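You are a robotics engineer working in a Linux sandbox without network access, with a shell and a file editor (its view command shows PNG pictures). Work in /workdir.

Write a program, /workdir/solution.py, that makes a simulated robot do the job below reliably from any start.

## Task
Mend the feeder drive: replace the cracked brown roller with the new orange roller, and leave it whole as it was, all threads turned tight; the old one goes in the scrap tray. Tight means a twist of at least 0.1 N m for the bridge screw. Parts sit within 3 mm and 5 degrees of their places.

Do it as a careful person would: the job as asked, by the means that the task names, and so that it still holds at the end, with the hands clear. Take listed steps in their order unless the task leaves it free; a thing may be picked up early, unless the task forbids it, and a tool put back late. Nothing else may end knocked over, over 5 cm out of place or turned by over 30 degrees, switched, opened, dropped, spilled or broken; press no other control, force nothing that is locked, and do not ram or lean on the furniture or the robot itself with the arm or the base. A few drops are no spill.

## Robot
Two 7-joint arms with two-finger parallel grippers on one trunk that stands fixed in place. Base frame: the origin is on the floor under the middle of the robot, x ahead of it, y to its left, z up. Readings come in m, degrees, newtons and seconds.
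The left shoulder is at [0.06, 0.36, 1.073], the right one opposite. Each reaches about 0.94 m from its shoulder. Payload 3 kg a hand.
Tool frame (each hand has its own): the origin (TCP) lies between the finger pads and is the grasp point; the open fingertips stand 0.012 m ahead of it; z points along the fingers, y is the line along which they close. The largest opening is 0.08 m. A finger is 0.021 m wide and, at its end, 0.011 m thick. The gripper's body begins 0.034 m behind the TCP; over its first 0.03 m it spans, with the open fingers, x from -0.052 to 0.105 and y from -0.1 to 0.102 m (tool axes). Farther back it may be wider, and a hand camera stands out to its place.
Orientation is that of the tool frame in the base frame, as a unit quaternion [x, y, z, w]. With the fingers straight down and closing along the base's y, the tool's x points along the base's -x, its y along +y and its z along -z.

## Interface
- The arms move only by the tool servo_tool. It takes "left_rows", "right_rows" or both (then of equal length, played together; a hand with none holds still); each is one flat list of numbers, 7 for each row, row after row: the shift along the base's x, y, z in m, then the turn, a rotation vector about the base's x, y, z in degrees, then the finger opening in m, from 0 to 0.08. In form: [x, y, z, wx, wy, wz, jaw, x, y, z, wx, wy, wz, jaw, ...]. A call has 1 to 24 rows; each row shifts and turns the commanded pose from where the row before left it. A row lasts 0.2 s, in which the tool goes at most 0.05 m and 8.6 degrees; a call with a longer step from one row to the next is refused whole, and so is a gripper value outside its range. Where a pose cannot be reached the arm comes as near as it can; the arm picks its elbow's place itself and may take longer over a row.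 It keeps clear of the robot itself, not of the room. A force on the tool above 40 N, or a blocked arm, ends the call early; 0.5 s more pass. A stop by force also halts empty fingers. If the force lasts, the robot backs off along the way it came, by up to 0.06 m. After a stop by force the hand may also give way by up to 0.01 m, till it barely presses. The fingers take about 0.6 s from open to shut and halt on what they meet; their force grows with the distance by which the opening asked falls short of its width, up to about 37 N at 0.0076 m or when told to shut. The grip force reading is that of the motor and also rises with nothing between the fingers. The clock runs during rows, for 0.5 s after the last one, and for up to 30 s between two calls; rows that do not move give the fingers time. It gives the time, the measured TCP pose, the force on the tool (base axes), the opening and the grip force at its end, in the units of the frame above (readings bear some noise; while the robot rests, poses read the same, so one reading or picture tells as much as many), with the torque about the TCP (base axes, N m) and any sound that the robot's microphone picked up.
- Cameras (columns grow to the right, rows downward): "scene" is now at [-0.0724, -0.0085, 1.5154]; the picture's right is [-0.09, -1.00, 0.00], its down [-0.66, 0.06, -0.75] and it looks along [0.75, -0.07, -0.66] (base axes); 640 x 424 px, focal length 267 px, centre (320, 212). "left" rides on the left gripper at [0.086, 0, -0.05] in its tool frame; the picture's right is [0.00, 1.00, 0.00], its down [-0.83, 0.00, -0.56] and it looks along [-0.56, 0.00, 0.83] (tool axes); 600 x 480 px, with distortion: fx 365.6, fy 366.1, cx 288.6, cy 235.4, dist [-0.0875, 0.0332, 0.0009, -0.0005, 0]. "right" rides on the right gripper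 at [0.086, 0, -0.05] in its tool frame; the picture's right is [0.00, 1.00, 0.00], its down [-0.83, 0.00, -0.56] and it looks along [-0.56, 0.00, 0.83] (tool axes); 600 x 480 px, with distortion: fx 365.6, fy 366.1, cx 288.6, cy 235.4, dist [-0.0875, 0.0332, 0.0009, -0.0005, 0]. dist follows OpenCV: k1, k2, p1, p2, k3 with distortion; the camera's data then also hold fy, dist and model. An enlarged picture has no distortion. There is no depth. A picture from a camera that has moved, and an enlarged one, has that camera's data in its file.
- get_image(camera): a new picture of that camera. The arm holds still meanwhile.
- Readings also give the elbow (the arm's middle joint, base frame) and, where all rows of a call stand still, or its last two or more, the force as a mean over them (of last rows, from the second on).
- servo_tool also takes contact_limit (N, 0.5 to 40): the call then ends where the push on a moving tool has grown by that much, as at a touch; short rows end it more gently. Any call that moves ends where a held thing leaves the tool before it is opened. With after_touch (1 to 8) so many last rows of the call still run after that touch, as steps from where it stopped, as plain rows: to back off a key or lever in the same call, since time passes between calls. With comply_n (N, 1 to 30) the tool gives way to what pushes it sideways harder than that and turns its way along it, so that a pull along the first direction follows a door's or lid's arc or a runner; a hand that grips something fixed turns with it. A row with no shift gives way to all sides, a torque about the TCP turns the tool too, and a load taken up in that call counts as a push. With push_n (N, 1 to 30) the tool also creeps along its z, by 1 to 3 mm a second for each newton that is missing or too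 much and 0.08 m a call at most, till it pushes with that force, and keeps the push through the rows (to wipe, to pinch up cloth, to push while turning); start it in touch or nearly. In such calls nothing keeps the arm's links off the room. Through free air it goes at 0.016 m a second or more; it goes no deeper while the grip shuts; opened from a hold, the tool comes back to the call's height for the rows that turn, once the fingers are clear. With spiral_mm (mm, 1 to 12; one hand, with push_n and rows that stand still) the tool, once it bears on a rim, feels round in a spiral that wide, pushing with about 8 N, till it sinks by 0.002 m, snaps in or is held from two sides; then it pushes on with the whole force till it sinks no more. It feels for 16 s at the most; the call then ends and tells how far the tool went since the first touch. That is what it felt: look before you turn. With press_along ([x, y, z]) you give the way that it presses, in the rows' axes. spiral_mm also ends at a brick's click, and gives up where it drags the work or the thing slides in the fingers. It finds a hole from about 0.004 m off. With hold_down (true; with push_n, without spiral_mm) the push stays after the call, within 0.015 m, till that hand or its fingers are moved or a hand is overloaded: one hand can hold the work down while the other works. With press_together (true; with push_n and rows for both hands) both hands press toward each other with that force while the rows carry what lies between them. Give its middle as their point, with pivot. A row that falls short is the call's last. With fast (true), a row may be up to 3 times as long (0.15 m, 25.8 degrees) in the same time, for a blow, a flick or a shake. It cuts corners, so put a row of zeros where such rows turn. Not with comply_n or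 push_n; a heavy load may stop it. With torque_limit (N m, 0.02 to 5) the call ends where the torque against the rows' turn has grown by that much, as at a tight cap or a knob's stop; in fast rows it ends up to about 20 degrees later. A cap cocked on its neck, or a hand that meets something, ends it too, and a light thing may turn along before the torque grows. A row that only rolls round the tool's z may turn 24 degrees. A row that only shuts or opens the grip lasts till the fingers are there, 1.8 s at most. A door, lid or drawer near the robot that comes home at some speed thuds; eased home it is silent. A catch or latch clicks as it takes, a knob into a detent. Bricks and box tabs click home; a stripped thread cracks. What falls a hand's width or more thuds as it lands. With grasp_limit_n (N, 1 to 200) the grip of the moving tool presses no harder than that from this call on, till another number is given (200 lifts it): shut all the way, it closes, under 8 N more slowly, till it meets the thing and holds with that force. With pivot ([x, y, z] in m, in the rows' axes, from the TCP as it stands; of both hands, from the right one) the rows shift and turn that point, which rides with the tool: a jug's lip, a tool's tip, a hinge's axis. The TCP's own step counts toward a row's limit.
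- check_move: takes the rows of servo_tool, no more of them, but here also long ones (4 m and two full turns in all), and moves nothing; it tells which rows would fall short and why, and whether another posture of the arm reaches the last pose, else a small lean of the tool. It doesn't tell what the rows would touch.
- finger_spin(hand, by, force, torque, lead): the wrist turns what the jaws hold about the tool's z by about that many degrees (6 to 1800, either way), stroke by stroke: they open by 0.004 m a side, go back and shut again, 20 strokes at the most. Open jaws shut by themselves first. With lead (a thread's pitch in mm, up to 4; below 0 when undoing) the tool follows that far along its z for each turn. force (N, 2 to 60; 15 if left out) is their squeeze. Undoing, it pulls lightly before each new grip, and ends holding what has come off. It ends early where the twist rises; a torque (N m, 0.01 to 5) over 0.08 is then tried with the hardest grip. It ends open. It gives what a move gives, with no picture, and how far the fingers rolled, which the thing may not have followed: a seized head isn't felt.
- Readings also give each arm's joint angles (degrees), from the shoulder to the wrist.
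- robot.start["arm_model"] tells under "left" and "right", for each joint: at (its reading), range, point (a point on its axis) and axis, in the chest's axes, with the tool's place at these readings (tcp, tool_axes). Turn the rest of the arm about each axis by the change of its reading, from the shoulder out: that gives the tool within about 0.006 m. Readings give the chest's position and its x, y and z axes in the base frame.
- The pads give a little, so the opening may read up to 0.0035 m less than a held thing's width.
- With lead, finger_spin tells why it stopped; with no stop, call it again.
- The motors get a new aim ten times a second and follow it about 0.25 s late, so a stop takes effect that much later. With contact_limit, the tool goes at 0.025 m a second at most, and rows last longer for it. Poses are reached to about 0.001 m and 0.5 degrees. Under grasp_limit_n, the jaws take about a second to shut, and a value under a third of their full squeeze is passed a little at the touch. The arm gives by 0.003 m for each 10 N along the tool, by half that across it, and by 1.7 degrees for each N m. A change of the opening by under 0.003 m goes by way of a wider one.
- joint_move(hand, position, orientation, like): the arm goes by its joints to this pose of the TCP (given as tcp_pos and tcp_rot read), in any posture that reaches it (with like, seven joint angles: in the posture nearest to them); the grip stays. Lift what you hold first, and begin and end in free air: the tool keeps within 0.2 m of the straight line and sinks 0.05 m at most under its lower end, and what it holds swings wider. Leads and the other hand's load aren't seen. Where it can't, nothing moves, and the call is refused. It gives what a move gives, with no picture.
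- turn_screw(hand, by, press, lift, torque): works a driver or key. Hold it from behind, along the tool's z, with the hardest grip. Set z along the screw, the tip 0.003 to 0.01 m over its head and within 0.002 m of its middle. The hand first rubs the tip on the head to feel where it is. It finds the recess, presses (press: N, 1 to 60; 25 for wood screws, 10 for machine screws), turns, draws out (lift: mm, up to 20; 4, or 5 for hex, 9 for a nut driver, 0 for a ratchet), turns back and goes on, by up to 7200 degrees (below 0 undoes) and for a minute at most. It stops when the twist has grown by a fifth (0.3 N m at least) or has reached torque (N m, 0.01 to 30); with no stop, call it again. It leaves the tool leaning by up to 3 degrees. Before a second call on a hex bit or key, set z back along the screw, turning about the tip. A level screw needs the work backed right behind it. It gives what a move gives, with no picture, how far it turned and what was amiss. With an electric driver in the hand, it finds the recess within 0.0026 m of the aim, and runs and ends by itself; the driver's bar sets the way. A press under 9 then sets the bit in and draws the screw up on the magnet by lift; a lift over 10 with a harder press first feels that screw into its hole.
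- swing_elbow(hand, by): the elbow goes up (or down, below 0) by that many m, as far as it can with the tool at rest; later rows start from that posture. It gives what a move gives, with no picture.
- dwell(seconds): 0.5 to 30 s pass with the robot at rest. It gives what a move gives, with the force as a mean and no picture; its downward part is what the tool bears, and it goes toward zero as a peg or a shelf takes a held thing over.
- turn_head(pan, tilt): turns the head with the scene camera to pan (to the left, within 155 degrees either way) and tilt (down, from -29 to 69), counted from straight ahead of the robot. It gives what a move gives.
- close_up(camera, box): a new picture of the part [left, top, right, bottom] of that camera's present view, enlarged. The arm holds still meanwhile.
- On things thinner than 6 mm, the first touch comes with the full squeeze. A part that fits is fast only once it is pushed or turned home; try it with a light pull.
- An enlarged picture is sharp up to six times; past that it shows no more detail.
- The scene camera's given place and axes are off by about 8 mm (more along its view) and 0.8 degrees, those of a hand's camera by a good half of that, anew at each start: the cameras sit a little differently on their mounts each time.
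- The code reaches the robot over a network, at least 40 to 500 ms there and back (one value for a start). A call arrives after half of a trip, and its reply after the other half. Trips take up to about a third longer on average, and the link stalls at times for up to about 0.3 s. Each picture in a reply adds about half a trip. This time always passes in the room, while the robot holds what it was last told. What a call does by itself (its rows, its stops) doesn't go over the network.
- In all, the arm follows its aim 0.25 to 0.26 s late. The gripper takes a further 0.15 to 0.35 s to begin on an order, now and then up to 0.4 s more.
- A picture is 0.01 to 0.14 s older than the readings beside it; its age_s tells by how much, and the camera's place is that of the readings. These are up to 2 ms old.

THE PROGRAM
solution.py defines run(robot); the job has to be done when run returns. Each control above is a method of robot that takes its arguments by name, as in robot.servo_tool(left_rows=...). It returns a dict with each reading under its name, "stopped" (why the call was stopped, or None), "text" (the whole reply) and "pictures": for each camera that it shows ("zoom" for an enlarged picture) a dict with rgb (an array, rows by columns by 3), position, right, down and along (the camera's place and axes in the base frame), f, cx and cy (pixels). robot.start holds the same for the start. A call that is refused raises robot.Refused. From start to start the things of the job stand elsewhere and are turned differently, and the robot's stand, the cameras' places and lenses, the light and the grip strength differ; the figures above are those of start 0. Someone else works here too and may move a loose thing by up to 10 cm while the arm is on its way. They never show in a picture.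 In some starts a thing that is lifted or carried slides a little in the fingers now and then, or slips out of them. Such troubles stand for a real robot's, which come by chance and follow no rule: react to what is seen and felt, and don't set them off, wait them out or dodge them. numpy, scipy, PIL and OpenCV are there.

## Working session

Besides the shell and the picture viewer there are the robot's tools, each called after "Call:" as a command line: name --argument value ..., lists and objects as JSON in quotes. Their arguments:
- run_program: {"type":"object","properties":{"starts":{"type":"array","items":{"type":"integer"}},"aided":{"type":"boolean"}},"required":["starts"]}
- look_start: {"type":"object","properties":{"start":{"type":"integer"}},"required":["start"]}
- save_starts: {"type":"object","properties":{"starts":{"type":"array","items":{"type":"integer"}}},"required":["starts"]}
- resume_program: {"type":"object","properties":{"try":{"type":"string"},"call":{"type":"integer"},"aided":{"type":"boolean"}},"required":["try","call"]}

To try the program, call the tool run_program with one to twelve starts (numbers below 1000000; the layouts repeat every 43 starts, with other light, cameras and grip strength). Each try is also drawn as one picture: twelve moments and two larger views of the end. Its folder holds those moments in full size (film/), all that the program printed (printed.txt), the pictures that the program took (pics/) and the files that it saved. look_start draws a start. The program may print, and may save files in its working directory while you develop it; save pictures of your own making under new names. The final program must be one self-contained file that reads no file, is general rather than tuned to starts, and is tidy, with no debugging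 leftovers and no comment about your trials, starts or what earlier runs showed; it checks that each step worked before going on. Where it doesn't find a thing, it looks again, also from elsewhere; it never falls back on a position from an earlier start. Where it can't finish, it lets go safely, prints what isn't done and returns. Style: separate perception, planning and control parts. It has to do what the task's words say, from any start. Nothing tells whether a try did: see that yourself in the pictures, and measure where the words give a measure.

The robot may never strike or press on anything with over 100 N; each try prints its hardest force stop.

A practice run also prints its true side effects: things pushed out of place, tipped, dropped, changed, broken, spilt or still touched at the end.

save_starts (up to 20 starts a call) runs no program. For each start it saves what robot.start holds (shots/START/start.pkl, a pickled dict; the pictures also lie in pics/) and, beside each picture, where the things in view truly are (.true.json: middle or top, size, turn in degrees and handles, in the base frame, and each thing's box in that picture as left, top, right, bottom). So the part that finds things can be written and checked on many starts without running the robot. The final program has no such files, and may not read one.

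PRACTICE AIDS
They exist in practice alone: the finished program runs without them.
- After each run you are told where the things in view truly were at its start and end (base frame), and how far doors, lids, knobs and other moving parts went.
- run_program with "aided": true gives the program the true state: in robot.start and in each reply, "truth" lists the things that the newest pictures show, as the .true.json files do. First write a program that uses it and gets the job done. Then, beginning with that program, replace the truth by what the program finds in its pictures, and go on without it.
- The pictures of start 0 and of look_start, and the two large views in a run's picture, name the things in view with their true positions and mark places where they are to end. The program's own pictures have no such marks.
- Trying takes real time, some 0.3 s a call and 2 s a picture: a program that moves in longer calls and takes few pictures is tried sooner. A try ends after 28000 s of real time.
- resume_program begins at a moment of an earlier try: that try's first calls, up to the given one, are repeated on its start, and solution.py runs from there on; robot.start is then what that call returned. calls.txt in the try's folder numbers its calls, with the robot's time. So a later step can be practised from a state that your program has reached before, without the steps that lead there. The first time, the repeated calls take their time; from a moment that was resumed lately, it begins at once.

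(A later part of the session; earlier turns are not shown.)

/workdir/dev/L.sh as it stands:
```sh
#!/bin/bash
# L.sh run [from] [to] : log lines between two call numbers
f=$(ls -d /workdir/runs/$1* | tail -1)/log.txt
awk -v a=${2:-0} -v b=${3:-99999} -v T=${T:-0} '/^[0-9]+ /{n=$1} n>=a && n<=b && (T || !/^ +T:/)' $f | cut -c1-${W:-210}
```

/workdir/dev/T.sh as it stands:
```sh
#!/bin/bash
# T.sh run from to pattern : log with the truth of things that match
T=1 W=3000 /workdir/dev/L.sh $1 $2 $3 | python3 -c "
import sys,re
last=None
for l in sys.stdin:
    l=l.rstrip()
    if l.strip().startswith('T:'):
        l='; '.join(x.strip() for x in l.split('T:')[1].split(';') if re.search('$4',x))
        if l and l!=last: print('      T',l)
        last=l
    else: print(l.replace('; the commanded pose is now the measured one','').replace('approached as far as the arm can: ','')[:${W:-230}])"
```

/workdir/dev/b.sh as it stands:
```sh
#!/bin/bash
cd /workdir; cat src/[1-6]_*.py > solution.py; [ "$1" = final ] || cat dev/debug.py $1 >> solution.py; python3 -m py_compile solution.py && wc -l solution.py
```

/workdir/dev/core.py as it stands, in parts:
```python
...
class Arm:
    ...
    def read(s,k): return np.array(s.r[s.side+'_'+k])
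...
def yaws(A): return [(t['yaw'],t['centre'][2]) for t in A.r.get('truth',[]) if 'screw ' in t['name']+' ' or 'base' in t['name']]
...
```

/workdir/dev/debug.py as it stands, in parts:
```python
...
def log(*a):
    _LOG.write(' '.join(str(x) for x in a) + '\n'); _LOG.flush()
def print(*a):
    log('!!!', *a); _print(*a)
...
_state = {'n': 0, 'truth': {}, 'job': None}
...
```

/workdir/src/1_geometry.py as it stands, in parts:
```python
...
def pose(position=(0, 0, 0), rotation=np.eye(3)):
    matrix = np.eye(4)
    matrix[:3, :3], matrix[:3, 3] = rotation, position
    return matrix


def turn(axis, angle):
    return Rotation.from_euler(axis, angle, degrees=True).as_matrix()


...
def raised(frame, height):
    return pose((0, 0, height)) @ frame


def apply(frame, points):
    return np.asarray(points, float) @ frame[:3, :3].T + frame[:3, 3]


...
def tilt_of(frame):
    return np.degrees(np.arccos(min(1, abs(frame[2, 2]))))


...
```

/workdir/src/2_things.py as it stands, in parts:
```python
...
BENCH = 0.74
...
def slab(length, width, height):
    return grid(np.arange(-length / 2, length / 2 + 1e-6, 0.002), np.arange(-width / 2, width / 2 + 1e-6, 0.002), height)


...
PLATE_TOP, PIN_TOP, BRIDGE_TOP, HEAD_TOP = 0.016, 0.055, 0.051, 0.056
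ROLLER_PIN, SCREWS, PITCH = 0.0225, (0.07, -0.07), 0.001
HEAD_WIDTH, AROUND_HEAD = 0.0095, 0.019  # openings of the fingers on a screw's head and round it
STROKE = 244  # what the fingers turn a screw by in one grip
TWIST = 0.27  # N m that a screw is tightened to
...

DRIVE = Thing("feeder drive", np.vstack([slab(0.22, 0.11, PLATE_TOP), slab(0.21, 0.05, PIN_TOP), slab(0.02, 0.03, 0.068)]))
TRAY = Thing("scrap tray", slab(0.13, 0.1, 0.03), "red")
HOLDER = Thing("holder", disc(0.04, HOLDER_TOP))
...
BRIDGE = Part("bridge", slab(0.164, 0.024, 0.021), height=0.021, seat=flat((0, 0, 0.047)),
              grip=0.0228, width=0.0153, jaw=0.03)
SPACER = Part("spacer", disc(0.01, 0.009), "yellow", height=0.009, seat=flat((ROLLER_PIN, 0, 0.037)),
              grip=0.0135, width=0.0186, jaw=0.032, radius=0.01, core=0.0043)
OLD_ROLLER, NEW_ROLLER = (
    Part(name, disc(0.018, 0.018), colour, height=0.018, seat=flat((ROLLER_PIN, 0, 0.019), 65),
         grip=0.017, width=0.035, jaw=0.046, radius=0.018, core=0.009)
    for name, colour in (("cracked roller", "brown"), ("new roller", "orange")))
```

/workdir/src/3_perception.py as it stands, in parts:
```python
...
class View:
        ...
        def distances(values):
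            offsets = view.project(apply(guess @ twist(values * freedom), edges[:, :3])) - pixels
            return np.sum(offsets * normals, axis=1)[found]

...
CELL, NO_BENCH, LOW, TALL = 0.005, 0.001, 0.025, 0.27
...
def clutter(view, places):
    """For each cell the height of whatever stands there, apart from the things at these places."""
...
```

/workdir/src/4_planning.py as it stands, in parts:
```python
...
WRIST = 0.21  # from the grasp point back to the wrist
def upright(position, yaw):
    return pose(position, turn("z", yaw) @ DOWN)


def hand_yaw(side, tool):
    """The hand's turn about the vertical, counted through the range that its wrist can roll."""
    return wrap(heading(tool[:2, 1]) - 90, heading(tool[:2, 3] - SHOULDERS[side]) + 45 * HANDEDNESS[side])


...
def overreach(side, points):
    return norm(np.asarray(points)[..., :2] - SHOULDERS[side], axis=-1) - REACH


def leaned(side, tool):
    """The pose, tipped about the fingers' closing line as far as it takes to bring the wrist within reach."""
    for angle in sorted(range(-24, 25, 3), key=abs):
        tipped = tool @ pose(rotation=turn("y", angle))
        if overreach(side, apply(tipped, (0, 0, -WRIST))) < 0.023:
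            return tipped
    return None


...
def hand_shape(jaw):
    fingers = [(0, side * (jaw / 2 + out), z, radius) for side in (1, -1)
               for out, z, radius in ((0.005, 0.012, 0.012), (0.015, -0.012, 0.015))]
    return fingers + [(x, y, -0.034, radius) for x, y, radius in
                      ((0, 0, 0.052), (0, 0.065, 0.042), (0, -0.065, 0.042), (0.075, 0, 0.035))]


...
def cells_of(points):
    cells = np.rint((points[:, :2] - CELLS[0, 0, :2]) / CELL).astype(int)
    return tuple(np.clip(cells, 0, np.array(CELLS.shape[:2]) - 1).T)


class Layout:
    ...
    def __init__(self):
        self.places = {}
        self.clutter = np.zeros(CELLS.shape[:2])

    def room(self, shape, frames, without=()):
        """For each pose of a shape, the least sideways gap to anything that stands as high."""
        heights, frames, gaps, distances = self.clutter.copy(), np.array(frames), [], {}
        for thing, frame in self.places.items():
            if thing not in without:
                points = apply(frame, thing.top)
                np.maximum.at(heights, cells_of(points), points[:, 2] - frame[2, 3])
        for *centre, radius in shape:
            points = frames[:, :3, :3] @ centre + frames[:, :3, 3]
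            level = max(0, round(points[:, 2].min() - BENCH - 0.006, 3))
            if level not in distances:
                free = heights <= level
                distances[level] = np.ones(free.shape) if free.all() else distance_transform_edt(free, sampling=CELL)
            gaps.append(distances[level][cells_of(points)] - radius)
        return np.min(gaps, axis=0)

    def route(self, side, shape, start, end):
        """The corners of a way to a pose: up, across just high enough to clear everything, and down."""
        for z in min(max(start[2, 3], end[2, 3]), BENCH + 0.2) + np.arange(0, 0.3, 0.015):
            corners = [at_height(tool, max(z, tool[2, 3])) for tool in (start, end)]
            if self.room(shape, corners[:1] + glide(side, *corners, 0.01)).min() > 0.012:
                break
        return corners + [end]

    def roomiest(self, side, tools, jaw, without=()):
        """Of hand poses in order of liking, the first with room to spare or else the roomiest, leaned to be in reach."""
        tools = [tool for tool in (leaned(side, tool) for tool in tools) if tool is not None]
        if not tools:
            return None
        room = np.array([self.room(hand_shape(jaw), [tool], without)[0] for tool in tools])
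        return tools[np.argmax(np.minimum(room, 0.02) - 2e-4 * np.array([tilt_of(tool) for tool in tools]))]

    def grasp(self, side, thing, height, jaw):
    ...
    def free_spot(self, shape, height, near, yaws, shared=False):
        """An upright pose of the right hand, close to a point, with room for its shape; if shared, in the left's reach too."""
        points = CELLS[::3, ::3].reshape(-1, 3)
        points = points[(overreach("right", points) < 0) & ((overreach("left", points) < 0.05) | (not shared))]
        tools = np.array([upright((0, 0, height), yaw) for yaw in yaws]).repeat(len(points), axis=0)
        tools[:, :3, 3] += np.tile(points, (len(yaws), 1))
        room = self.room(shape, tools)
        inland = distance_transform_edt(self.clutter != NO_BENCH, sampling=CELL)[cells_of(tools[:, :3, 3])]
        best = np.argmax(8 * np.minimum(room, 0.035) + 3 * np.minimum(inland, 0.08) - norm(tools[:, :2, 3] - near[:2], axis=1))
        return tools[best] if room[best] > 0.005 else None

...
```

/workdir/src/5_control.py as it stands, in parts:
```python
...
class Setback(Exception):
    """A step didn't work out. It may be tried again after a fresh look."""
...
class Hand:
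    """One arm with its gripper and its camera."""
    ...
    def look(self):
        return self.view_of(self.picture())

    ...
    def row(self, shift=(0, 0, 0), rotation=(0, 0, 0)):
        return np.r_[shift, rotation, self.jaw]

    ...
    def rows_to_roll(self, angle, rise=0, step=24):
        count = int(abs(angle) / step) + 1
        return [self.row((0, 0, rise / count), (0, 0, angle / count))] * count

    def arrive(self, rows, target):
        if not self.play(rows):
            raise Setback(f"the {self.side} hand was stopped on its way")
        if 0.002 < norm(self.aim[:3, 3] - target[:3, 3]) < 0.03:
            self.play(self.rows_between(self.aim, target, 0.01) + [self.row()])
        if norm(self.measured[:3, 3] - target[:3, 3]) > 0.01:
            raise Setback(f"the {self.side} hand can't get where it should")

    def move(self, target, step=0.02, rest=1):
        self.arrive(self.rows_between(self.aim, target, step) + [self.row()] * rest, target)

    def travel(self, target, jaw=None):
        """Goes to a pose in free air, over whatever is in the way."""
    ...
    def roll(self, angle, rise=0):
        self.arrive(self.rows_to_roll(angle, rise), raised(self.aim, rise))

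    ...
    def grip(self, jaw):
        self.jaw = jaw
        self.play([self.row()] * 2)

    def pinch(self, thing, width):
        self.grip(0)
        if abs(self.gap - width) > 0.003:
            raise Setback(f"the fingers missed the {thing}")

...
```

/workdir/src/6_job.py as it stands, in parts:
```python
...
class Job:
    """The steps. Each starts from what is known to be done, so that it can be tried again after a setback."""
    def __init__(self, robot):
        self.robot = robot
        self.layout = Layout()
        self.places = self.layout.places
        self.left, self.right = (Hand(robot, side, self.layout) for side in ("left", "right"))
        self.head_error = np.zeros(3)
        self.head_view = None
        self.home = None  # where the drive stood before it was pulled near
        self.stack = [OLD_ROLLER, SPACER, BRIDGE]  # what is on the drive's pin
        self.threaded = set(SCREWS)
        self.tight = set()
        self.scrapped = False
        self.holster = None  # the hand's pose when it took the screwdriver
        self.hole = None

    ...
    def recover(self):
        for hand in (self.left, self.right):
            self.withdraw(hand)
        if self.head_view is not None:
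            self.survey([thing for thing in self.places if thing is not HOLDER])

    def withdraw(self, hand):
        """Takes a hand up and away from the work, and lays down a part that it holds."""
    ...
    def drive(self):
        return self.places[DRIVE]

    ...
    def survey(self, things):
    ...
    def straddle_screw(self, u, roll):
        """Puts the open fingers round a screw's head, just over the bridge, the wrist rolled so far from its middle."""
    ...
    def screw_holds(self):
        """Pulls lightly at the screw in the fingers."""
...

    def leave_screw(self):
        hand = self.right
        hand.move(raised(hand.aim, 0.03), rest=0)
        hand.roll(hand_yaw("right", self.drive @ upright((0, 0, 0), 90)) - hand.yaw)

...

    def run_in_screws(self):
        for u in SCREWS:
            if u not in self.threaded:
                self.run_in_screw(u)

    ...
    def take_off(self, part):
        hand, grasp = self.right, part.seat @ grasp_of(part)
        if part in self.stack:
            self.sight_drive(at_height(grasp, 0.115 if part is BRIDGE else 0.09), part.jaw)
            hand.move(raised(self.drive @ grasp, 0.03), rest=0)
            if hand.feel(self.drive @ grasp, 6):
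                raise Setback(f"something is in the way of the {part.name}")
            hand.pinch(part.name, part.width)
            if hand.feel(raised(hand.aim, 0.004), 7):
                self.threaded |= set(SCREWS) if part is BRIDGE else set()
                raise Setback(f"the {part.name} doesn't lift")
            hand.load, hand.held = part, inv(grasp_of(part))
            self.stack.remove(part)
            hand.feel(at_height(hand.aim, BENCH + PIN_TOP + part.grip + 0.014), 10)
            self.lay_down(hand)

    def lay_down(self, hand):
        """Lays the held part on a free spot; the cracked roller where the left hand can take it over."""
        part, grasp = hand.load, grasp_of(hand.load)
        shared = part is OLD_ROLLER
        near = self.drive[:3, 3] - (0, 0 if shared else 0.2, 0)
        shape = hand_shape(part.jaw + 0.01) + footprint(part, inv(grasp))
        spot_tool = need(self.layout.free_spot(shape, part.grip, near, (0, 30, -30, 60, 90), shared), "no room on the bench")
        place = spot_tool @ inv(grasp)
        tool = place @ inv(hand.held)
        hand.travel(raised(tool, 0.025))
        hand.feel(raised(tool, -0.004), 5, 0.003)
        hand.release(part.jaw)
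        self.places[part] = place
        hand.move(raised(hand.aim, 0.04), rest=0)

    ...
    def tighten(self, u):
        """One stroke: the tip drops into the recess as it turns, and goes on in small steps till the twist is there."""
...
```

```bash
cd /workdir; cat > dev/G.sh <<'EOF'
#!/bin/bash
# G.sh run : the tightening, in short
T=1 W=3000 /workdir/dev/L.sh $1 | python3 -c "
import sys,re
last=None; out=''
for l in sys.stdin:
    l=l.rstrip()
    if l.strip().startswith('T:'):
        s=re.findall(r'screwb \[(\S+), (\S+), (\S+)\] (\S+)/',l)
        if s and last and 'tighten' in last: out+=' ['+' '.join('%s:%s'%(x[2][1:],x[3][:-2]) for x in s)+']'
    else:
        m=re.match(r'(\d+) r (\S+) t\d+ \[ *(\S+) +(\S+) +(\S+) *\] y(\S+)/\S+ F \[(.*)\] Mz (\S+) g (\S+)(.*)',l)
        if m:
            if m.group(2).endswith('tighten'): out+=' y%s z%s M%s%s'%(m.group(6),m.group(5)[1:],m.group(8),'!' if m.group(10).strip() else '')
            elif 'measure_tip.feel' in m.group(2): out+='\n'+m.group(1)+' L'+m.group(5)+':'
            last=m.group(2) if m.group(2).endswith('tighten') else None
        elif l.startswith('!!!'): out+='\n'+l
print(out)"
EOF
chmod +x dev/G.sh; dev/G.sh 039_start11 | cut -c1-520;  dev/G.sh 039_start19 | cut -c1-520
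```

```text
!!! Trying to run in the screws: the right hand was stopped on its way
269 L918.9: y130 z72.6 M0.02 [92:-111 89:-108] y67 z72.7 M0.01! [92:-111 89:-118] y61 z72.5 M0.07 [92:-111 89:-118] y56 z72.5 M0.32 [92:-111 89:-123] y58 z72.5 M-0.01 [92:-111 89:-123]
283 L919.8: y130 z77.3 M0.04 [92:-112 89:-123] y20 z77.7 M0.0 [92:139 89:-123] y14 z77.6 M0.03 [92:132 89:-123] y8 z77.6 M-0.02 [92:126 89:-123] y2 z77.6 M-0.04 [92:121 89:-123] y-4 z77.6 M-0.02 [92:115 89:-123] y-10 z77.6 M0.03 [92:109 89:-123] y-16 z77.6 M0.03 [92:103 89:-123] y-22 z77.5 M-0.03 [92:97 89:-123] y-28 z77.5 M-0.02 [92:91 89:-123] y-34 z78.1 M0.01 [92:85 89:-123] y-40 z78.1 M-0.01 [92:79 89:-123] y-37 z78.1 M-0.02 [92:82 89:-123]
305 L918.8: y130 z75.5 M-0.03 [92:82 89:-123] y20 z74.8 M-0.01 [92:11 89:-123] y14 z74.2 M-0.03 [92:5 89:-123] y8 z74.2 M0.0 [92:-1 89:-123] y2 z74.2 M-0.01 [92:-7 89:-123] y-4 z72.9 M-0.02 [92:-13 89:-123] y-10 z74.1 M0.01 [92:-19 89:-123] y-16 z74.1 M-0.03 [92:-24 89:-123] y-22 z74.1 M0.02 [92:-30 89:-123] y-28 z73.7 M-0.02 [92:-36 89:-123] y-34 z73.7 M-0.01 [92:-42 89:-123] y-40 z73.7 M-0.04 [92:-48 89:-123] y-37 z73.7 M0.02 [92:-45 89:-123]
327 L919.6: y130 z73.8 M-0.01 [92:-50 89:-123] y20 z73.5 M-0.02 [91:-161 89:-123] y14 z73.5 M-0.05 [91:-167 89:-123] y8 z73.4 M0.01 [91:-173 89:-123] y2 z73.4 M0.02 [91:-179 89:-123] y-4 z73.5 M-0.01 [91:175 89:-123] y-10 z73.5 M0.02 [91:169 89:-123] y-16 z73.5 M-0.01 [91:163 89:-123] y-22 z73.4 M0.01 [91:157 89:-123] y-28 z73.4 M0.03 [91:151 89:-123] y-34 z73.4 M-0.03 [91:145 89:-123] y-40 z73.4 M-0.01 [91:139 89:-123] y-37 z73.4 M-0.02 [91:142 89:-123]
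349 L919.4: y130 z74. M0.02 [91:142 89:-123] y20 z73.9 M-0.03 [91:101 89:-123] y14 z73.9 M-0.03 [91:95 89:-123] y8 z73.9 M0.02 [91:89 89:-123] y2 z74.8 M0.0 [91:82 89:-123] y-4 z74.8 M-0.01 [91:76 89:-123] y-10 z74.8 M0.03 [91:70 89:-123] y-16 z74.8 M-0.01 [91:64 89:-123] y-22 z74.8 M-0.03 [91:58 89:-123] y-28 z74.5 M-0.03 [91:52 89:-123] y-34 z74.5 M0.0 [91:46 89:-123] y-40 z74.5 M0.0 [91:40 89:-123] y-37 z73.1 M-0.01 [91:44 89:-123]
371 L918.: y130 z74.5 M0.01 [91:38 89:-123] y20 z72.9 M-0.01 [90:-72 89:-123] y14 z72.9 M0.01 [90:-78 89:-123] y8 z72.8 M0.0 [90:-84 89:-123] y2 z72.8 M0.03 [90:-90 89:-123] y-4 z72.8 M0.01 [90:-96 89:-123] y-10 z72.8 M-0.01 [90:-102 89:-123] y-16 z74.2 M0.02 [90:-109 89:-123] y-22 z74.2 M0.01 [90:-115 89:-123] y-28 z74.2 M0.02 [90:-120 89:-123] y-34 z74.2 M-0.01 [90:-127 89:-123] y-40 z74.1 M0.0 [90:-132 89:-123] y-37 z74.2 M0.01 [90:-130 89:-123]
!!! Trying to tighten the screws: a screw doesn't get tight
398 L918.7: y130 z75.6 M-0.01 [90:-129 89:-123] y20 z74.7 M0.0 [90:122 89:-123] y14 z74.7 M0.02 [90:116 89:-123] y8 z74.7 M-0.01 [90:110 89:-123] y2 z74.2 M-0.01 [90:104 89:-123] y-4 z74.9 M-0.05 [90:98 89:-123] y-10 z75.5 M-0.02 [90:92 89:-123] y-16 z75.7 M-0.04 [90:86 89:-123] y-22 z75.7 M-0.01 [90:80 89:-123] y-28 z75.8 M-0.01 [90:74 89:-123] y-34 z75.8 M-0.04 [90:68 89:-123] y-40 z75.8 M-0.01 [90:62 89:-123] y-37 z75.8 M-0.01 [90:65 89:-123]
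420 L919.3: y130 z73.1 M0.0 [90:65 89:-123] y20 z72.1 M-0.01 [90:10 89:-123] y14 z72.1 M-0.01 [90:5 89:-123] y8 z71.6 M0.03 [90:-2 89:-123] y2 z71.6 M-0.04 [90:-7 89:-123] y-4 z71.6 M-0.01 [90:-14 89:-123] y-10 z71.6 M-0.01 [90:-20 89:-123] y-16 z71.6 M0.03 [90:-25 89:-123] y-22 z71.6 M0.02 [90:-32 89:-123] y-28 z71.5 M0.0 [90:-38 89:-123] y-34 z71.5 M-0.02 [90:-44 89:-123] y-40 z71.5 M0.02 [90:-50 89:-123] y-37 z71.5 M0.01 [90:-47 89:-123]
442 L918.7: y130 z75.7 M-0.01 [90:-47 89:-122] y20 z75.2 M0.02 [89:-82 89:-122] y14 z75.2 M0.01 [89:-82 89:-122] y8 z74.6 M0.02 [89:-82 89:-122] y2 z74.6 M0.01 [89:-82 89:-122] y-4 z74.6 M0.03 [89:-82 89:-122] y-10 z74.6 M-0.02 [89:-82 89:-122] y-16 z74.6 M0.0 [89:-82 89:-122] y-22 z74.6 M0.01 [89:-82 89:-122] y-28 z74.6 M0.04 [89:-82 89:-122] y-34 z74.6 M0.01 [89:-82 89:-122] y-40 z74.6 M0.0 [89:-82 89:-122] y-37 z75.2 M0.0 [89:-82 89:-122]
464 L917.6: y130 z74.9 M-0.01 [89:-82 89:-122] y20 z74. M0.03 [89:-83 89:-122] y14 z74. M0.02 [89:-83 89:-122] y8 z74. M0.0 [89:-83 89:-122] y2 z74. M0.01 [89:-83 89:-122] y-4 z74. M-0.01 [89:-83 89:-122] y-10 z74. M-0.03 [89:-83 89:-122] y-16 z73.9 M0.0 [89:-83 89:-122] y-22 z70.3 M-0.02 [89:-83 89:-122] y-28 z70.3 M0.0 [89:-83 89:-122] y-34 z70.3 M0.0 [89:-83 89:-122] y-40 z70.3 M0.03 [89:-83 89:-122] y-37 z69.9 M0.0 [89:-83 89:-122]
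486 L917.9: y131 z74.9 M0.04 [89:-83 89:-122] y20 z72. M-0.03 [89:-83 89:-122] y15 z72. M-0.01 [89:-83 89:-122] y8 z72. M0.04 [89:-85 89:-122] y2 z71.7 M0.1 [89:-91 89:-122] y-3 z72. M0.13 [89:-96 89:-122] y-9 z72. M0.2 [89:-102 89:-122] y-15 z72. M0.24 [89:-108 89:-122] y-21 z72. M0.37 [89:-114 89:-122] y-19 z72. M-0.02 [89:-114 89:-122]
505 L918.6:
!!! The feeder drive is mended.

245 L921.2: y130 z74.3 M0.03 [92:-122 89:-79] y98 z74.1 M-0.01! [92:-122 89:-88] y92 z72.5 M0.08 [92:-122 89:-88] y87 z72.5 M0.36 [92:-122 89:-93] y89 z72.5 M0.01 [92:-122 89:-93]
259 L920.3: y130 z80.4 M-0.02 [92:-122 89:-93] y20 z79.3 M-0.01 [92:128 89:-93] y14 z79.3 M0.03 [92:122 89:-93] y8 z79.3 M-0.01 [92:117 89:-93] y2 z79.2 M0.01 [92:110 89:-93] y-4 z79.2 M-0.02 [92:104 89:-93] y-10 z79.2 M-0.03 [92:98 89:-93] y-16 z79.2 M-0.02 [92:93 89:-93] y-22 z79.2 M-0.03 [92:86 89:-93] y-28 z79.1 M0.03 [92:80 89:-93] y-34 z79.1 M-0.02 [92:74 89:-93] y-40 z79.1 M0.04 [92:68 89:-93] y-37 z79.1 M0.03 [92:72 89:-93]
281 L920.3: y130 z76.4 M0.02 [92:72 89:-93] y20 z75.6 M0.01 [92:12 89:-93] y14 z75.6 M0.02 [92:5 89:-93] y8 z75.6 M0.02 [92:-1 89:-93] y2 z75.8 M0.02 [92:-7 89:-93] y-4 z74.4 M0.01 [92:-13 89:-93] y-10 z76.2 M-0.04 [92:-19 89:-93] y-16 z76.1 M0.02 [92:-25 89:-93] y-22 z76.1 M0.04 [92:-31 89:-93] y-28 z76.1 M0.03 [92:-37 89:-93] y-34 z76.1 M0.0 [92:-43 89:-93] y-40 z76.1 M-0.02 [92:-49 89:-93] y-37 z75.5 M0.01 [92:-46 89:-93]
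303 L920.5: y130 z75.3 M0.01 [92:-52 89:-93] y20 z74. M-0.02 [91:-162 89:-93] y14 z74. M0.0 [91:-168 89:-93] y8 z73.9 M-0.02 [91:-174 89:-93] y2 z73.9 M0.03 [91:180 89:-93] y-4 z73.9 M0.03 [91:174 89:-93] y-10 z73.9 M0.02 [91:168 89:-93] y-16 z73.8 M-0.03 [91:162 89:-93] y-22 z73.8 M0.02 [91:156 89:-93] y-28 z73.8 M-0.01 [91:150 89:-93] y-34 z73.8 M0.0 [91:144 89:-93] y-40 z73.8 M0.05 [91:137 89:-93] y-37 z73.8 M0.02 [91:141 89:-93]
325 L919.7: y130 z76.3 M-0.01 [91:141 89:-93] y20 z75.2 M-0.02 [91:99 89:-93] y14 z75.2 M-0.01 [91:93 89:-93] y8 z75.1 M0.02 [91:87 89:-93] y2 z74.4 M0.03 [91:81 89:-93] y-4 z74.4 M-0.05 [91:75 89:-93] y-10 z75. M0.0 [91:69 89:-93] y-16 z74.4 M0.01 [91:63 89:-93] y-22 z74.9 M0.04 [91:57 89:-93] y-28 z74.9 M0.0 [91:51 89:-93] y-34 z74.9 M0.02 [91:45 89:-93] y-40 z74.9 M0.03 [91:39 89:-93] y-37 z74.9 M-0.01 [91:42 89:-93]
347 L920.3: y130 z73.4 M-0.04 [91:36 89:-93] y20 z73. M0.0 [90:-74 89:-93] y14 z73. M-0.01 [90:-80 89:-93] y8 z73. M-0.05 [90:-86 89:-93] y2 z74. M-0.03 [90:-92 89:-93] y-4 z74. M0.0 [90:-98 89:-93] y-10 z74. M0.0 [90:-104 89:-93] y-16 z74. M-0.03 [90:-110 89:-93] y-22 z74. M0.02 [90:-116 89:-93] y-28 z74. M0.02 [90:-122 89:-93] y-34 z73.9 M-0.01 [90:-128 89:-93] y-40 z73.9 M-0.03 [90:-134 89:-93] y-37 z73.9 M-0.01 [90:-131 89:-93]
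!!! Trying to tighten the screws: a screw doesn't get tight
374 L918.9: y130 z74.1 M0.01 [90:-131 89:-93] y20 z74.2 M0.0 [90:-172 89:-93] y14 z73.8 M0.02 [90:-178 89:-93] y8 z73.8 M-0.04 [90:176 89:-93] y2 z73.8 M0.03 [90:170 89:-93] y-4 z74.3 M-0.01 [90:164 89:-93] y-10 z74.3 M0.02 [90:158 89:-93] y-16 z74.3 M-0.03 [90:152 89:-93] y-22 z74.2 M0.01 [90:146 89:-93] y-28 z74.2 M0.01 [90:140 89:-93] y-34 z74.2 M-0.03 [90:134 89:-93] y-40 z74.2 M-0.01 [90:128 89:-93] y-37 z73.9 M0.0 [90:131 89:-93]
396 L919.: y130 z73.5 M-0.01 [90:126 89:-93] y20 z73.6 M-0.02 [90:16 89:-93] y14 z73.6 M0.03 [90:10 89:-93] y8 z73.6 M-0.02 [90:4 89:-93] y2 z72.6 M0.02 [90:-3 89:-93] y-4 z73.1 M0.02 [90:-8 89:-93] y-10 z73.4 M0.02 [90:-14 89:-93] y-16 z73.4 M0.0 [90:-20 89:-93] y-22 z73.2 M-0.01 [90:-26 89:-93] y-28 z73.4 M0.02 [90:-32 89:-93] y-34 z73.4 M-0.01 [90:-38 89:-93] y-40 z73.4 M0.01 [90:-45 89:-93] y-37 z73.4 M0.0 [90:-41 89:-93]
418 L918.9: y130 z73.8 M0.0 [90:-41 89:-93] y20 z73.5 M0.03 [89:-73 89:-93] y14 z72.7 M0.09 [89:-79 89:-93] y8 z72.4 M0.08 [89:-85 89:-93] y3 z71.5 M0.22 [89:-91 89:-93] y-3 z73.2 M0.26 [89:-97 89:-93] y-9 z73.2 M0.31 [89:-102 89:-93] y-7 z71.3 M-0.06 [89:-103 89:-93]
435 L919.1:
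!!! The feeder drive is mended.
```

```bash
cd /workdir; W=150 dev/T.sh 039_start19 208 240 'screwb' | grep -v "fit fit" | sed 's/run_in_screws\.//; s/run_in_screw\.//'; W=150 dev/T.sh 039_start18 322 336 'screwb|screwd' | grep -v "fit fit" | cut -c1-200
```

```text
208 r grip t474 [ 673.2 -137.1  803.4] y-61/0.3 F [-0.9, -1.1, 0.8] Mz 0.0 g 0.0191
209 r roll t477 [ 674.3 -137.3  804.7] y183/0.3 F [0.2, -0.1, 0.0] Mz 0.0 g 0.0193
210 r grip t479 [ 674.3 -137.9  805.8] y183/0.2 F [-1.2, -0.7, 0.8] Mz 0.01 g 0.0091
211 r run_in_screw t480 [ 674.4 -138.   806. ] y169/0.1 F [0.0, -3.4, -0.2] Mz 0.03 g 0.0092 stopped in row 2 (right hand): the torque g
      T screwb [665, 1, 793] -70.0/0; screwb [675, -138, 789] -80.0/0
212 r grip t482 [ 674.4 -138.   805.9] y169/0.2 F [-0.1, 0.6, -0.4] Mz 0.04 g 0.0187
213 r leave_screw.move t483 [ 675.4 -138.4  834.7] y169/0.2 F [0.3, -0.3, 0.5] Mz 0.02 g 0.0187
214 r leave_screw.roll t486 [ 674.3 -136.8  834.8] y3/0.2 F [0.6, -1.1, -0.5] Mz 0.03 g 0.0187
215 r straddle_screw.sight_drive.travel t488 [670.  -68.3 855.5] y4/0.3 F [0.2, 0.1, 0.9] Mz -0.03 g 0.0187
216 get_image right straddle_screw.sight_drive
217 r straddle_screw.move t491 [665.9  -0.3 822.7] y4/0.3 F [0.1, -0.2, 0.4] Mz -0.02 g 0.0187
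218 r straddle_screw.roll t494 [664.9   0.3 823. ] y197/0.2 F [0.2, 0.4, -0.3] Mz 0.0 g 0.0187
219 r straddle_screw.move t495 [666.9   1.  812.3] y196/0.3 F [0.1, 0.0, 0.1] Mz 0.02 g 0.0187
220 r straddle_screw.feel t497 [665.1  -0.1 803.9] y196/0.4 F [-0.5, -0.2, 0.5] Mz 0.02 g 0.0187 stopped in row 9 (right hand): touch
221 r straddle_screw.move t498 [665.2  -0.1 803.9] y196/0.4 F [-0.3, 0.5, 0.1] Mz -0.04 g 0.0187
222 r roll t500 [665.5   0.8 805. ] y196/0.4 F [-0.3, 0.3, 0.1] Mz -0.01 g 0.0187
223 r grip t501 [665.8   2.1 805.9] y196/0.4 F [0.0, -0.2, 1.1] Mz 0.01 g 0.0096
224 r run_in_screw t504 [664.4   1.3 804.7] y-48/0.4 F [-5.3, 3.3, 3.1] Mz 0.01 g 0.0095
      T screwb [665, 1, 793] 49.0/0; screwb [675, -138, 789] -80.0/0
225 r grip t507 [664.4   1.3 804.8] y-48/0.2 F [-0.1, -0.4, 0.2] Mz 0.01 g 0.0195
226 r roll t510 [665.3   0.4 805. ] y197/0.5 F [-0.6, 0.7, 0.0] Mz -0.01 g 0.0195
227 r grip t512 [665.3   0.9 805.1] y196/0.3 F [-0.6, 1.1, -0.3] Mz 0.04 g 0.0093
228 r run_in_screw t515 [664.8   0.8 804.9] y23/0.0 F [-1.1, 0.9, 0.3] Mz -0.02 g 0.0094 stopped in row 9 (right hand): the torque grew 
      T screwb [665, 1, 792] -122.0/0; screwb [675, -138, 789] -79.0/0
229 r screw_holds t516 [664.8   0.8 804.9] y23/0.0 F [-0.3, 0.5, -0.1] Mz 0.01 g 0.0094
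230 r screw_holds.move t518 [664.8   0.8 804.9] y23/0.2 F [-2.3, 1.4, -3.9] Mz -0.01 g 0.0094
231 r screw_holds.move t520 [664.8   0.8 804.9] y23/0.2 F [-4.9, 0.1, -0.2] Mz 0.03 g 0.0094
232 r grip t521 [665.3   0.7 805.5] y23/0.2 F [0.0, 0.4, -0.9] Mz -0.03 g 0.0184
233 r leave_screw.move t522 [665.6   1.1 833.1] y23/0.2 F [0.3, 0.4, 0.3] Mz 0.01 g 0.0184
234 r leave_screw.roll t524 [665.9   0.8 832.8] y3/0.2 F [0.3, -0.9, -0.9] Mz 0.04 g 0.0184
===== 234 tighten the screws
235 r tighten.take_driver.travel t529 [ 791.  -306.9  980.5] y15/0.1 F [0.9, -0.7, 0.0] Mz 0.0 g 0.0598
236 get_image right tighten_screws.tighten.take_driver
      T screwb [675, -138, 789] -79.0/0
      search yellow [ 782. -300.  740.] y0 q1.27
237 r tighten.take_driver.travel t532 [ 779.6 -303.1  981.3] y15/0.1 F [0.5, 0.3, 0.0] Mz 0.02 g 0.0598
238 get_image right tighten_screws.tighten.take_driver
      search yellow [ 781. -300.  740.] y0 q1.27
239 r tighten.take_driver.move t534 [ 781.  -302.8  969.1] y16/0.3 F [-0.8, 0.3, 1.0] Mz -0.03 g 0.0598
240 r tighten.take_driver.feel t537 [ 781.9 -302.3  925. ] y16/0.4 F [-0.8, -0.4, 0.8] Mz 0.01 g 0.0598
322 r tighten_screws.tighten t642 [732.9 -14.2 992.6] y20/2.5 F [-1.2, 1.9, 10.2] Mz 0.01 g 0.0195
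      T screwb [735, -13, 790] 57.0/0; screwb [751, -152, 789] -99.0/0; screwdc [735, -16, 899] -87.0/88
323 r tighten_screws.tighten t643 [733.1 -14.2 992.5] y14/2.5 F [-0.4, 2.4, 9.2] Mz -0.02 g 0.0195
      T screwb [735, -13, 790] 51.0/0; screwb [751, -152, 789] -99.0/0; screwdc [735, -16, 899] -96.0/88
324 r tighten_screws.tighten t645 [733.4 -14.3 992.5] y8/2.5 F [-1.3, 1.7, 8.0] Mz -0.04 g 0.0195
      T screwb [735, -13, 790] 44.0/0; screwb [751, -152, 789] -99.0/0; screwdc [735, -16, 898] -106.0/88
325 r tighten_screws.tighten t646 [733.4 -14.2 992.5] y2/2.3 F [-1.0, 2.1, 9.7] Mz -0.02 g 0.0195
      T screwb [735, -13, 790] 39.0/0; screwb [751, -152, 789] -99.0/0; screwdc [735, -16, 898] -113.0/88
326 r tighten_screws.tighten t648 [734.4 -14.6 992.1] y-4/2.3 F [-0.2, 2.2, 10.0] Mz 0.01 g 0.0195
      T screwb [735, -13, 790] 33.0/0; screwb [751, -152, 789] -99.0/0; screwdc [735, -16, 898] -123.0/88
327 r tighten_screws.tighten t649 [733.1 -14.7 993.2] y-10/2.2 F [-0.4, 1.6, 7.5] Mz -0.01 g 0.0195
      T screwb [735, -13, 790] 27.0/0; screwb [751, -152, 789] -99.0/0; screwdc [734, -16, 898] -126.0/88
328 r tighten_screws.tighten t650 [733.  -14.4 992. ] y-16/2.2 F [-0.6, 3.2, 9.2] Mz 0.02 g 0.0195
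      T screwb [735, -13, 790] 21.0/0; screwb [751, -152, 789] -99.0/0; screwdc [734, -16, 898] -139.0/88
329 r tighten_screws.tighten t652 [733.6 -13.8 993.5] y-22/2.1 F [0.7, 2.4, 8.9] Mz 0.0 g 0.0195
      T screwb [735, -13, 790] 15.0/0; screwb [751, -152, 789] -99.0/0; screwdc [734, -16, 898] -140.0/88
330 r tighten_screws.tighten t654 [734.3 -13.8 993.9] y-28/2.0 F [-0.7, 1.1, 8.9] Mz 0.01 g 0.0195
      T screwb [735, -13, 790] 9.0/0; screwb [751, -152, 789] -99.0/0; screwdc [734, -16, 898] -153.0/88
331 r tighten_screws.tighten t655 [734.4 -14.1 993.9] y-34/2.0 F [0.0, 1.6, 8.9] Mz -0.04 g 0.0195
      T screwb [735, -13, 790] 3.0/0; screwb [751, -152, 789] -99.0/0; screwdc [734, -16, 898] -163.0/88
332 r tighten_screws.tighten t656 [734.4 -13.5 993.9] y-40/1.9 F [0.4, 0.7, 9.4] Mz -0.03 g 0.0195
      T screwb [735, -13, 790] -3.0/0; screwb [751, -152, 789] -99.0/0; screwdc [733, -16, 898] -165.0/88
333 r tighten_screws.tighten t658 [734.3 -13.4 993.9] y-37/1.9 F [0.6, 2.2, 8.4] Mz -0.01 g 0.0195
      T screwb [735, -13, 790] 0.0/0; screwb [751, -152, 789] -99.0/0; screwdc [734, -16, 898] -161.0/88
334 r tighten_screws.tighten.feel t659 [733.5 -16.1 999.4] y-37/1.6 F [-0.4, 0.0, -0.7] Mz -0.01 g 0.0195
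335 r tighten.measure_tip.travel t662 [671.9  84.2 940.2] y-0/0.8 F [-0.6, 0.1, 0.1] Mz -0.01 g 0.0195
!!! Trying to tighten the screws: the right hand can't get where it should
336 l recover.withdraw.grip t663 [ 450.8  450.1 1080.9] y0/0.1 F [0.0, -0.6, -0.3] Mz 0.03 g 0.0457
```

```bash
cd /workdir; cat dev/data.py; cat dev/lib.py | head -60; cat > dev/t20.py <<'EOF'
import glob,re,json,pickle,numpy as np,sys
for d in sorted(glob.glob('/workdir/runs/03[89]_*')):
    s=int(d.split('start')[1])
    t0={t['name']:t for f in glob.glob('/workdir/shots/%d/pics/*scene.true.json'%s) for t in (lambda j: j if isinstance(j,list) else j.get('things',j.get('truth')))(json.load(open(f)))}
    M=pickle.load(open(d+'/meta.pkl','rb')); first={}
    for n in sorted(M):
        for t in M[n]['truth'] or []:
            if 'centre' in t and t['name'] in t0 and 'centre' in t0[t['name']] and t['name'] not in first and (('pick_up' in M[n]['who'] and 'new' in t['name']) or ('take_driver' in M[n]['who'] and 'driver' in t['name']) or ('tray' in t['name'] and 'scrap' in M[n]['who']) or 'base' in t['name']):
                first[t['name']]=np.round((np.array(t['centre'])-t0[t['name']]['centre'])*1e3).astype(int).tolist()
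    print(s,{k[:12]:v for k,v in first.items() if np.abs(v).max()>3})
EOF
python3 dev/t20.py
```

```text
import json,glob,re,pickle,numpy as np,cv2
from PIL import Image
def pic(f):
    p=json.load(open(f[:-4]+'.json')); p['rgb']=np.array(Image.open(f).convert('RGB')); p['file']=f; return p
def truth(n):
    out={}; cur=None
    for l in open('/workdir/truth20.txt'):
        m=re.match(r'(\d+) \[',l)
        if m: cur=int(m.group(1))
        elif cur==n:
            m=re.match(r'\s+([a-z ]+) (\[.*?\]) (\[.*?\]) (\S+)',l)
            if m: out[m.group(1)]=(np.array(eval(m.group(2))),float(m.group(4)))
    return out
def pics(run): return [pic(f) for f in sorted(glob.glob('/workdir/runs/%s/pics/*.png'%run)) if '/000_' not in f]
import sys,glob; sys.path.insert(0,'/workdir/dev')
import data, pickle
from PIL import Image,ImageDraw
for f in sorted(glob.glob('/workdir/src/[1-6]_*.py')): exec(compile(open(f).read(),f,'exec'))
np.set_printoptions(precision=4,suppress=True,linewidth=170)
def draw(view,frame,edges,k=3,pad=25,size=None,text=''):
    px=view.project(apply(frame,edges[:,:3])); lo=np.maximum(px.min(0)-pad,0).astype(int); hi=np.minimum(px.max(0)+pad,view.size).astype(int)
    if size: k=min(size[0]/(hi[0]-lo[0]),size[1]/(hi[1]-lo[1]))
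    im=Image.fromarray(view.image[lo[1]:hi[1],lo[0]:hi[0]].astype(np.uint8)); im=im.resize((int(im.width*k),int(im.height*k)),Image.BICUBIC); d=ImageDraw.Draw(im)
    for u,v in (px-lo)*k: d.ellipse([u-1,v-1,u+1,v+1],fill=(0,255,255))
    d.text((3,3),text,fill=(255,255,0)); return im
def sheet(ims,cols,out='/workdir/m.png'):
    w=max(i.width for i in ims); h=max(i.height for i in ims); W=Image.new('RGB',(cols*w,h*((len(ims)+cols-1)//cols)))
    for k,im in enumerate(ims): W.paste(im,(k%cols*w,k//cols*h))
    W.save(out)

MOUNT=pose([.086,0,-.05],Rotation.from_matrix(np.array([[0,1,0],[-.8272,0,-.5619],[-.5619,0,.8272]]).T).as_matrix())
def handview(p,gap=.08):
    v=View(p)
    if '_right' in p['file'] or '_left' in p['file']: v.mask_fingers(v.frame@inv(MOUNT),gap)
    return v
def runviews(run):
    """[(meta, View)] for the hand pictures of a run"""
    import json
    meta=pickle.load(open(f'/workdir/runs/{run}/meta.pkl','rb'))
    files=[f for f in sorted(glob.glob(f'/workdir/runs/{run}/pics/*.png')) if '/000_' not in f and ('_right' in f or '_left' in f or ('_zoom' in f and data.pic(f)['position'][2]<1.35))]
    out=[]
    for (n,m),f in zip(sorted(meta.items()),files):
        aim=pose((m['aim'][:3,3]),m['measured'][:3,:3]); v=View(data.pic(f),aim@m['mount']); v.file=f
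        if '_zoom' not in f: v.mask_fingers(aim,m['gap'])
        m['n']=n; m['aim']=aim; out.append((m,v))
    return out
0 {}
1 {}
2 {}
3 {}
4 {}
6 {}
7 {}
9 {}
10 {}
11 {}
12 {}
13 {}
14 {}
15 {}
16 {}
17 {}
18 {}
19 {}
8 {}
```

```bash
cd /workdir; cp -r src dev/src_039; python3 - <<'EOF'
import re
def sub(f,a,b,n=1):
    s=open(f).read(); assert s.count(a)>=1,(f,a); open(f,'w').write(s.replace(a,b) if n==0 else s.replace(a,b,n))
T,P,C,J='src/2_things.py','src/4_planning.py','src/5_control.py','src/6_job.py'
sub(T,'''np.vstack([slab(0.22, 0.11, PLATE_TOP), slab(0.21, 0.05, PIN_TOP), slab(0.02, 0.03, 0.068)]))''','''np.vstack([slab(0.22, 0.11, PLATE_TOP), slab(0.21, 0.05, PIN_TOP)]))''')
sub(P,'''        self.places = {}
        self.clutter''','''        self.places = {}
        self.stack = [OLD_ROLLER, SPACER, BRIDGE]  # what is on the drive's pin
        self.clutter''')
sub(P,'''        for thing, frame in self.places.items():
            if thing not in without:
                points = apply(frame, thing.top)
                np.maximum.at(heights, cells_of(points), points[:, 2] - frame[2, 3])
''','''        places = {thing: frame for thing, frame in self.places.items() if thing not in without}
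        if DRIVE in places:
            places.update({part: places[DRIVE] @ part.seat for part in self.stack})
        for thing, frame in places.items():
            points = apply(frame, thing.top)
            np.maximum.at(heights, cells_of(points), points[:, 2] - BENCH)
''')
sub(P,'np.arange(0, 0.3, 0.015)','np.arange(0, 0.55, 0.035) ** 2')
sub(P,'''def leaned(side, tool):
    """The pose, tipped about the fingers' closing line as far as it takes to bring the wrist within reach."""
    for angle in sorted(range(-24, 25, 3), key=abs):
        tipped = tool @ pose(rotation=turn("y", angle))
        if overreach(side, apply(tipped, (0, 0, -WRIST))) < 0.023:
            return tipped
    return None
''','''def leans(side, tool, step=3):
    """The pose, tipped ever more about the fingers' closing line, wherever that has the wrist within reach."""
    tipped = [tool @ pose(rotation=turn("y", angle)) for angle in sorted(range(-24, 25, step), key=abs)]
    return [tool for tool in tipped if overreach(side, apply(tool, (0, 0, -WRIST))) < 0.023]


def leaned(side, tool):
    return next(iter(leans(side, tool)), None)
''')
sub(P,'''        tools = [tool for tool in (leaned(side, tool) for tool in tools) if tool is not None]
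        if not tools:
            return None
        room = np.array([self.room(hand_shape(jaw), [tool], without)[0] for tool in tools])
        return tools[np.argmax(np.minimum(room, 0.02) - 2e-4 * np.array([tilt_of(tool) for tool in tools]))]
''','''        tools = [tipped for tool in tools for tipped in leans(side, tool, 6)]
        if not tools:
            return None
        room = self.room(hand_shape(jaw), tools, without)
        return tools[np.argmax(np.minimum(room, 0.015) - 6e-4 * np.array([tilt_of(tool) for tool in tools]))]
''')
sub(P,'''        heights, frames, gaps, distances = self.clutter.copy(), np.array(frames), [], {}
''','''        heights, frames = self.clutter.copy(), np.array(frames)
''')
sub(P,'''        for *centre, radius in shape:
            points = frames[:, :3, :3] @ centre + frames[:, :3, 3]
            level = max(0, round(points[:, 2].min() - BENCH - 0.006, 3))
            if level not in distances:
                free = heights <= level
                distances[level] = np.ones(free.shape) if free.all() else distance_transform_edt(free, sampling=CELL)
            gaps.append(distances[level][cells_of(points)] - radius)
        return np.min(gaps, axis=0)
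''','''        discs = np.array(shape)
        points = (frames[:, None, :3, :3] @ discs[:, :3, None])[..., 0] + frames[:, None, :3, 3]
        levels = np.maximum(0, np.round((points[..., 2] - BENCH - 0.006) / 0.002)) * 0.002
        gaps = np.ones(levels.shape)
        for level in np.unique(levels[levels < heights.max()]):
            gaps[levels == level] = distance_transform_edt(heights <= level, sampling=CELL)[cells_of(points[levels == level])]
        return np.min(gaps - discs[:, 3], axis=1)
''')
sub(P,'''        best = np.argmax(8 * np.minimum(room, 0.035) +''','''        best = np.argmax(8 * np.minimum(room, 0.022) - 5e-4 * np.abs(np.repeat(yaws, len(points)) - yaws[0]) +
                        ''')
sub(J,'''        self.stack = [OLD_ROLLER, SPACER, BRIDGE]  # what is on the drive's pin
''','')
sub(J,"        self.places = self.layout.places\n","        self.places, self.stack = self.layout.places, self.layout.stack\n")
sub(J,"        self.scrapped = False\n","")
s=open(J).read()
a=s.index('    def leave_screw(self):'); b=s.index('    def run_in_screws(self):')
s=s[:a]+'''    def swing_back(self, start):
        """Lets go of the screw and takes the fingers back to where a stroke starts, clear of the bridge."""
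        hand = self.right
        hand.grip(AROUND_HEAD)
        hand.arrive([hand.row((0, 0, 0.003))] + hand.rows_to_roll(hand_yaw("right", start) - hand.yaw) +
                    [hand.row((start - raised(hand.aim, 0.003))[:3, 3]), hand.row()], start)

    def leave_screw(self):
        hand = self.right
        hand.grip(AROUND_HEAD)
        hand.move(raised(hand.aim, 0.03), rest=0)
        hand.roll(hand_yaw("right", self.drive @ upright((0, 0, 0), 90)) - hand.yaw)

    def undo_screw(self, u):
        hand = self.right
        self.straddle_screw(u, -STROKE / 2)
        start = hand.aim
        for strokes in range(1, 11):
            hand.pinch("screw", HEAD_WIDTH)
            hand.roll(STROKE, LEAD)
            if strokes >= 6 and not self.screw_holds():
                self.threaded.discard(u)
                return self.leave_screw()
            self.swing_back(start)
        raise Setback("a screw doesn't come out")

    def run_in_screw(self, u):
        hand, turned = self.right, 0
        self.straddle_screw(u, STROKE / 2)
        start = raised(hand.aim, LEAD / 2)
        for _ in range(14):
            self.swing_back(start)
            hand.pinch("screw", HEAD_WIDTH)
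            hand.play(hand.rows_to_roll(-STROKE, -LEAD), torque_limit=0.11)
            stroke = hand_yaw("right", start) - hand.yaw
            turned += stroke
            if turned > 1900 or (turned > 1200 and stroke < 100):
                break
        if self.screw_holds():
            self.threaded.add(u)
        self.leave_screw()
        if u not in self.threaded:
            raise Setback("a screw doesn't take its thread")

'''+s[b:]
open(J,'w').write(s)
sub(T,"ROLLER_PIN, SCREWS, PITCH = 0.0225, (0.07, -0.07), 0.001","ROLLER_PIN, SCREWS = 0.0225, (0.07, -0.07)")
sub(T,"STROKE = 244  # what the fingers turn a screw by in one grip","STROKE, LEAD = 244, 0.0007  # what the fingers turn a screw by in one grip, and how far that moves it")
sub(J,"part.grip + 0.014), 10)","part.grip + 0.008), 10)")
sub(J,'''        near = self.drive[:3, 3] - (0, 0 if shared else 0.2, 0)
''','''        yaws = hand.yaw + np.array([0, 30, -30, 60, -60, 90])
''')
sub(J,"near, (0, 30, -30, 60, 90), shared)","hand.aim[:3, 3], yaws, shared)")
sub(J,'''        if self.head_view is not None:
            self.survey([thing for thing in self.places if thing is not HOLDER])
''','')
EOF
cat > dev/e2.py <<'EOF'

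# emulated drops, to see how things land
import zlib
_rng = np.random.default_rng(0)
_drop = {'left': None}
_play = Hand.play
def play(self, rows, **o):
    if self.load is not None and _drop['left'] is not None:
        rows = [np.array(r) for r in rows]
        for k, r in enumerate(rows):
            _drop['left'] -= norm(r[:3])
            if _drop['left'] < 0:
                rows = rows[:k + 4]
                for q in rows[max(0, k - 1):]: q[6] = self.gap + 0.006
                _drop['left'] = None; lost = self.load; self.load = None; self.jaw = self.gap + 0.006
                _play(self, rows); raise Setback('dropped ' + lost.name)
    return _play(self, rows, **o)
Hand.play = play
def _shots(job, name, key):
    hand = job.right
    hand.grip(0.08); hand.move(raised(hand.aim, 0.06))
    hand.travel(job.drive @ upright((0.01, -0.04, 0.24), 90)); hand.look()
    r = job.robot._r.dwell(seconds=0.5)
    T = [t for t in _state['meta'][_state['n']]['truth'] if 'centre' in t and any(k in t['name'] for k in key)]
    print(name, '; '.join('%s %s t%s' % (t['name'][-5:], np.round(apply(inv(job.drive), t['centre']) * 1e3).astype(int).tolist(), t['tilt']) for t in T))
    for t in T:
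        for yaw in (0, 70):
            tool = leaned('right', upright((*t['centre'][:2], 0.84), yaw))
            if tool is not None and t['centre'][2] > 0.7:
                try: hand.travel(tool); hand.look()
                except Setback as e: log(e)
def _try(job, name, key, span, f):
    _drop['left'] = _rng.uniform(*span); d = _drop['left']
    try: f()
    except Setback as e:
        if 'dropped' in str(e): return _shots(job, '%s@%.0f' % (name, d * 1e3), key)
        log(name, e); job.withdraw(job.right)
    _drop['left'] = None
def steps(self):
    global _rng
    _rng = np.random.default_rng(zlib.crc32(self.robot.start['pictures']['scene']['rgb'].tobytes()))
    def drops():
        _try(self, 'B', ['bridge'], (0.012, 0.15), lambda: self.take_off(BRIDGE))
        _try(self, 'S', ['spacer'], (0.02, 0.13), lambda: self.take_off(SPACER))
        _try(self, 'O', ['cracked'], (0.04, 0.15), lambda: self.take_off(OLD_ROLLER))
        _try(self, 'D', ['driver'], (0.1, 0.5), lambda: self.tighten(0.07))
    return [("look", self.look_over_bench), ("pull", self.pull_drive_near), ("undo", lambda: [self.undo_screw(u) for u in SCREWS if u in self.threaded]), ("drops", drops)]
Job.steps = steps
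EOF
dev/b.sh dev/e2.py
```

```text
1404 solution.py
```

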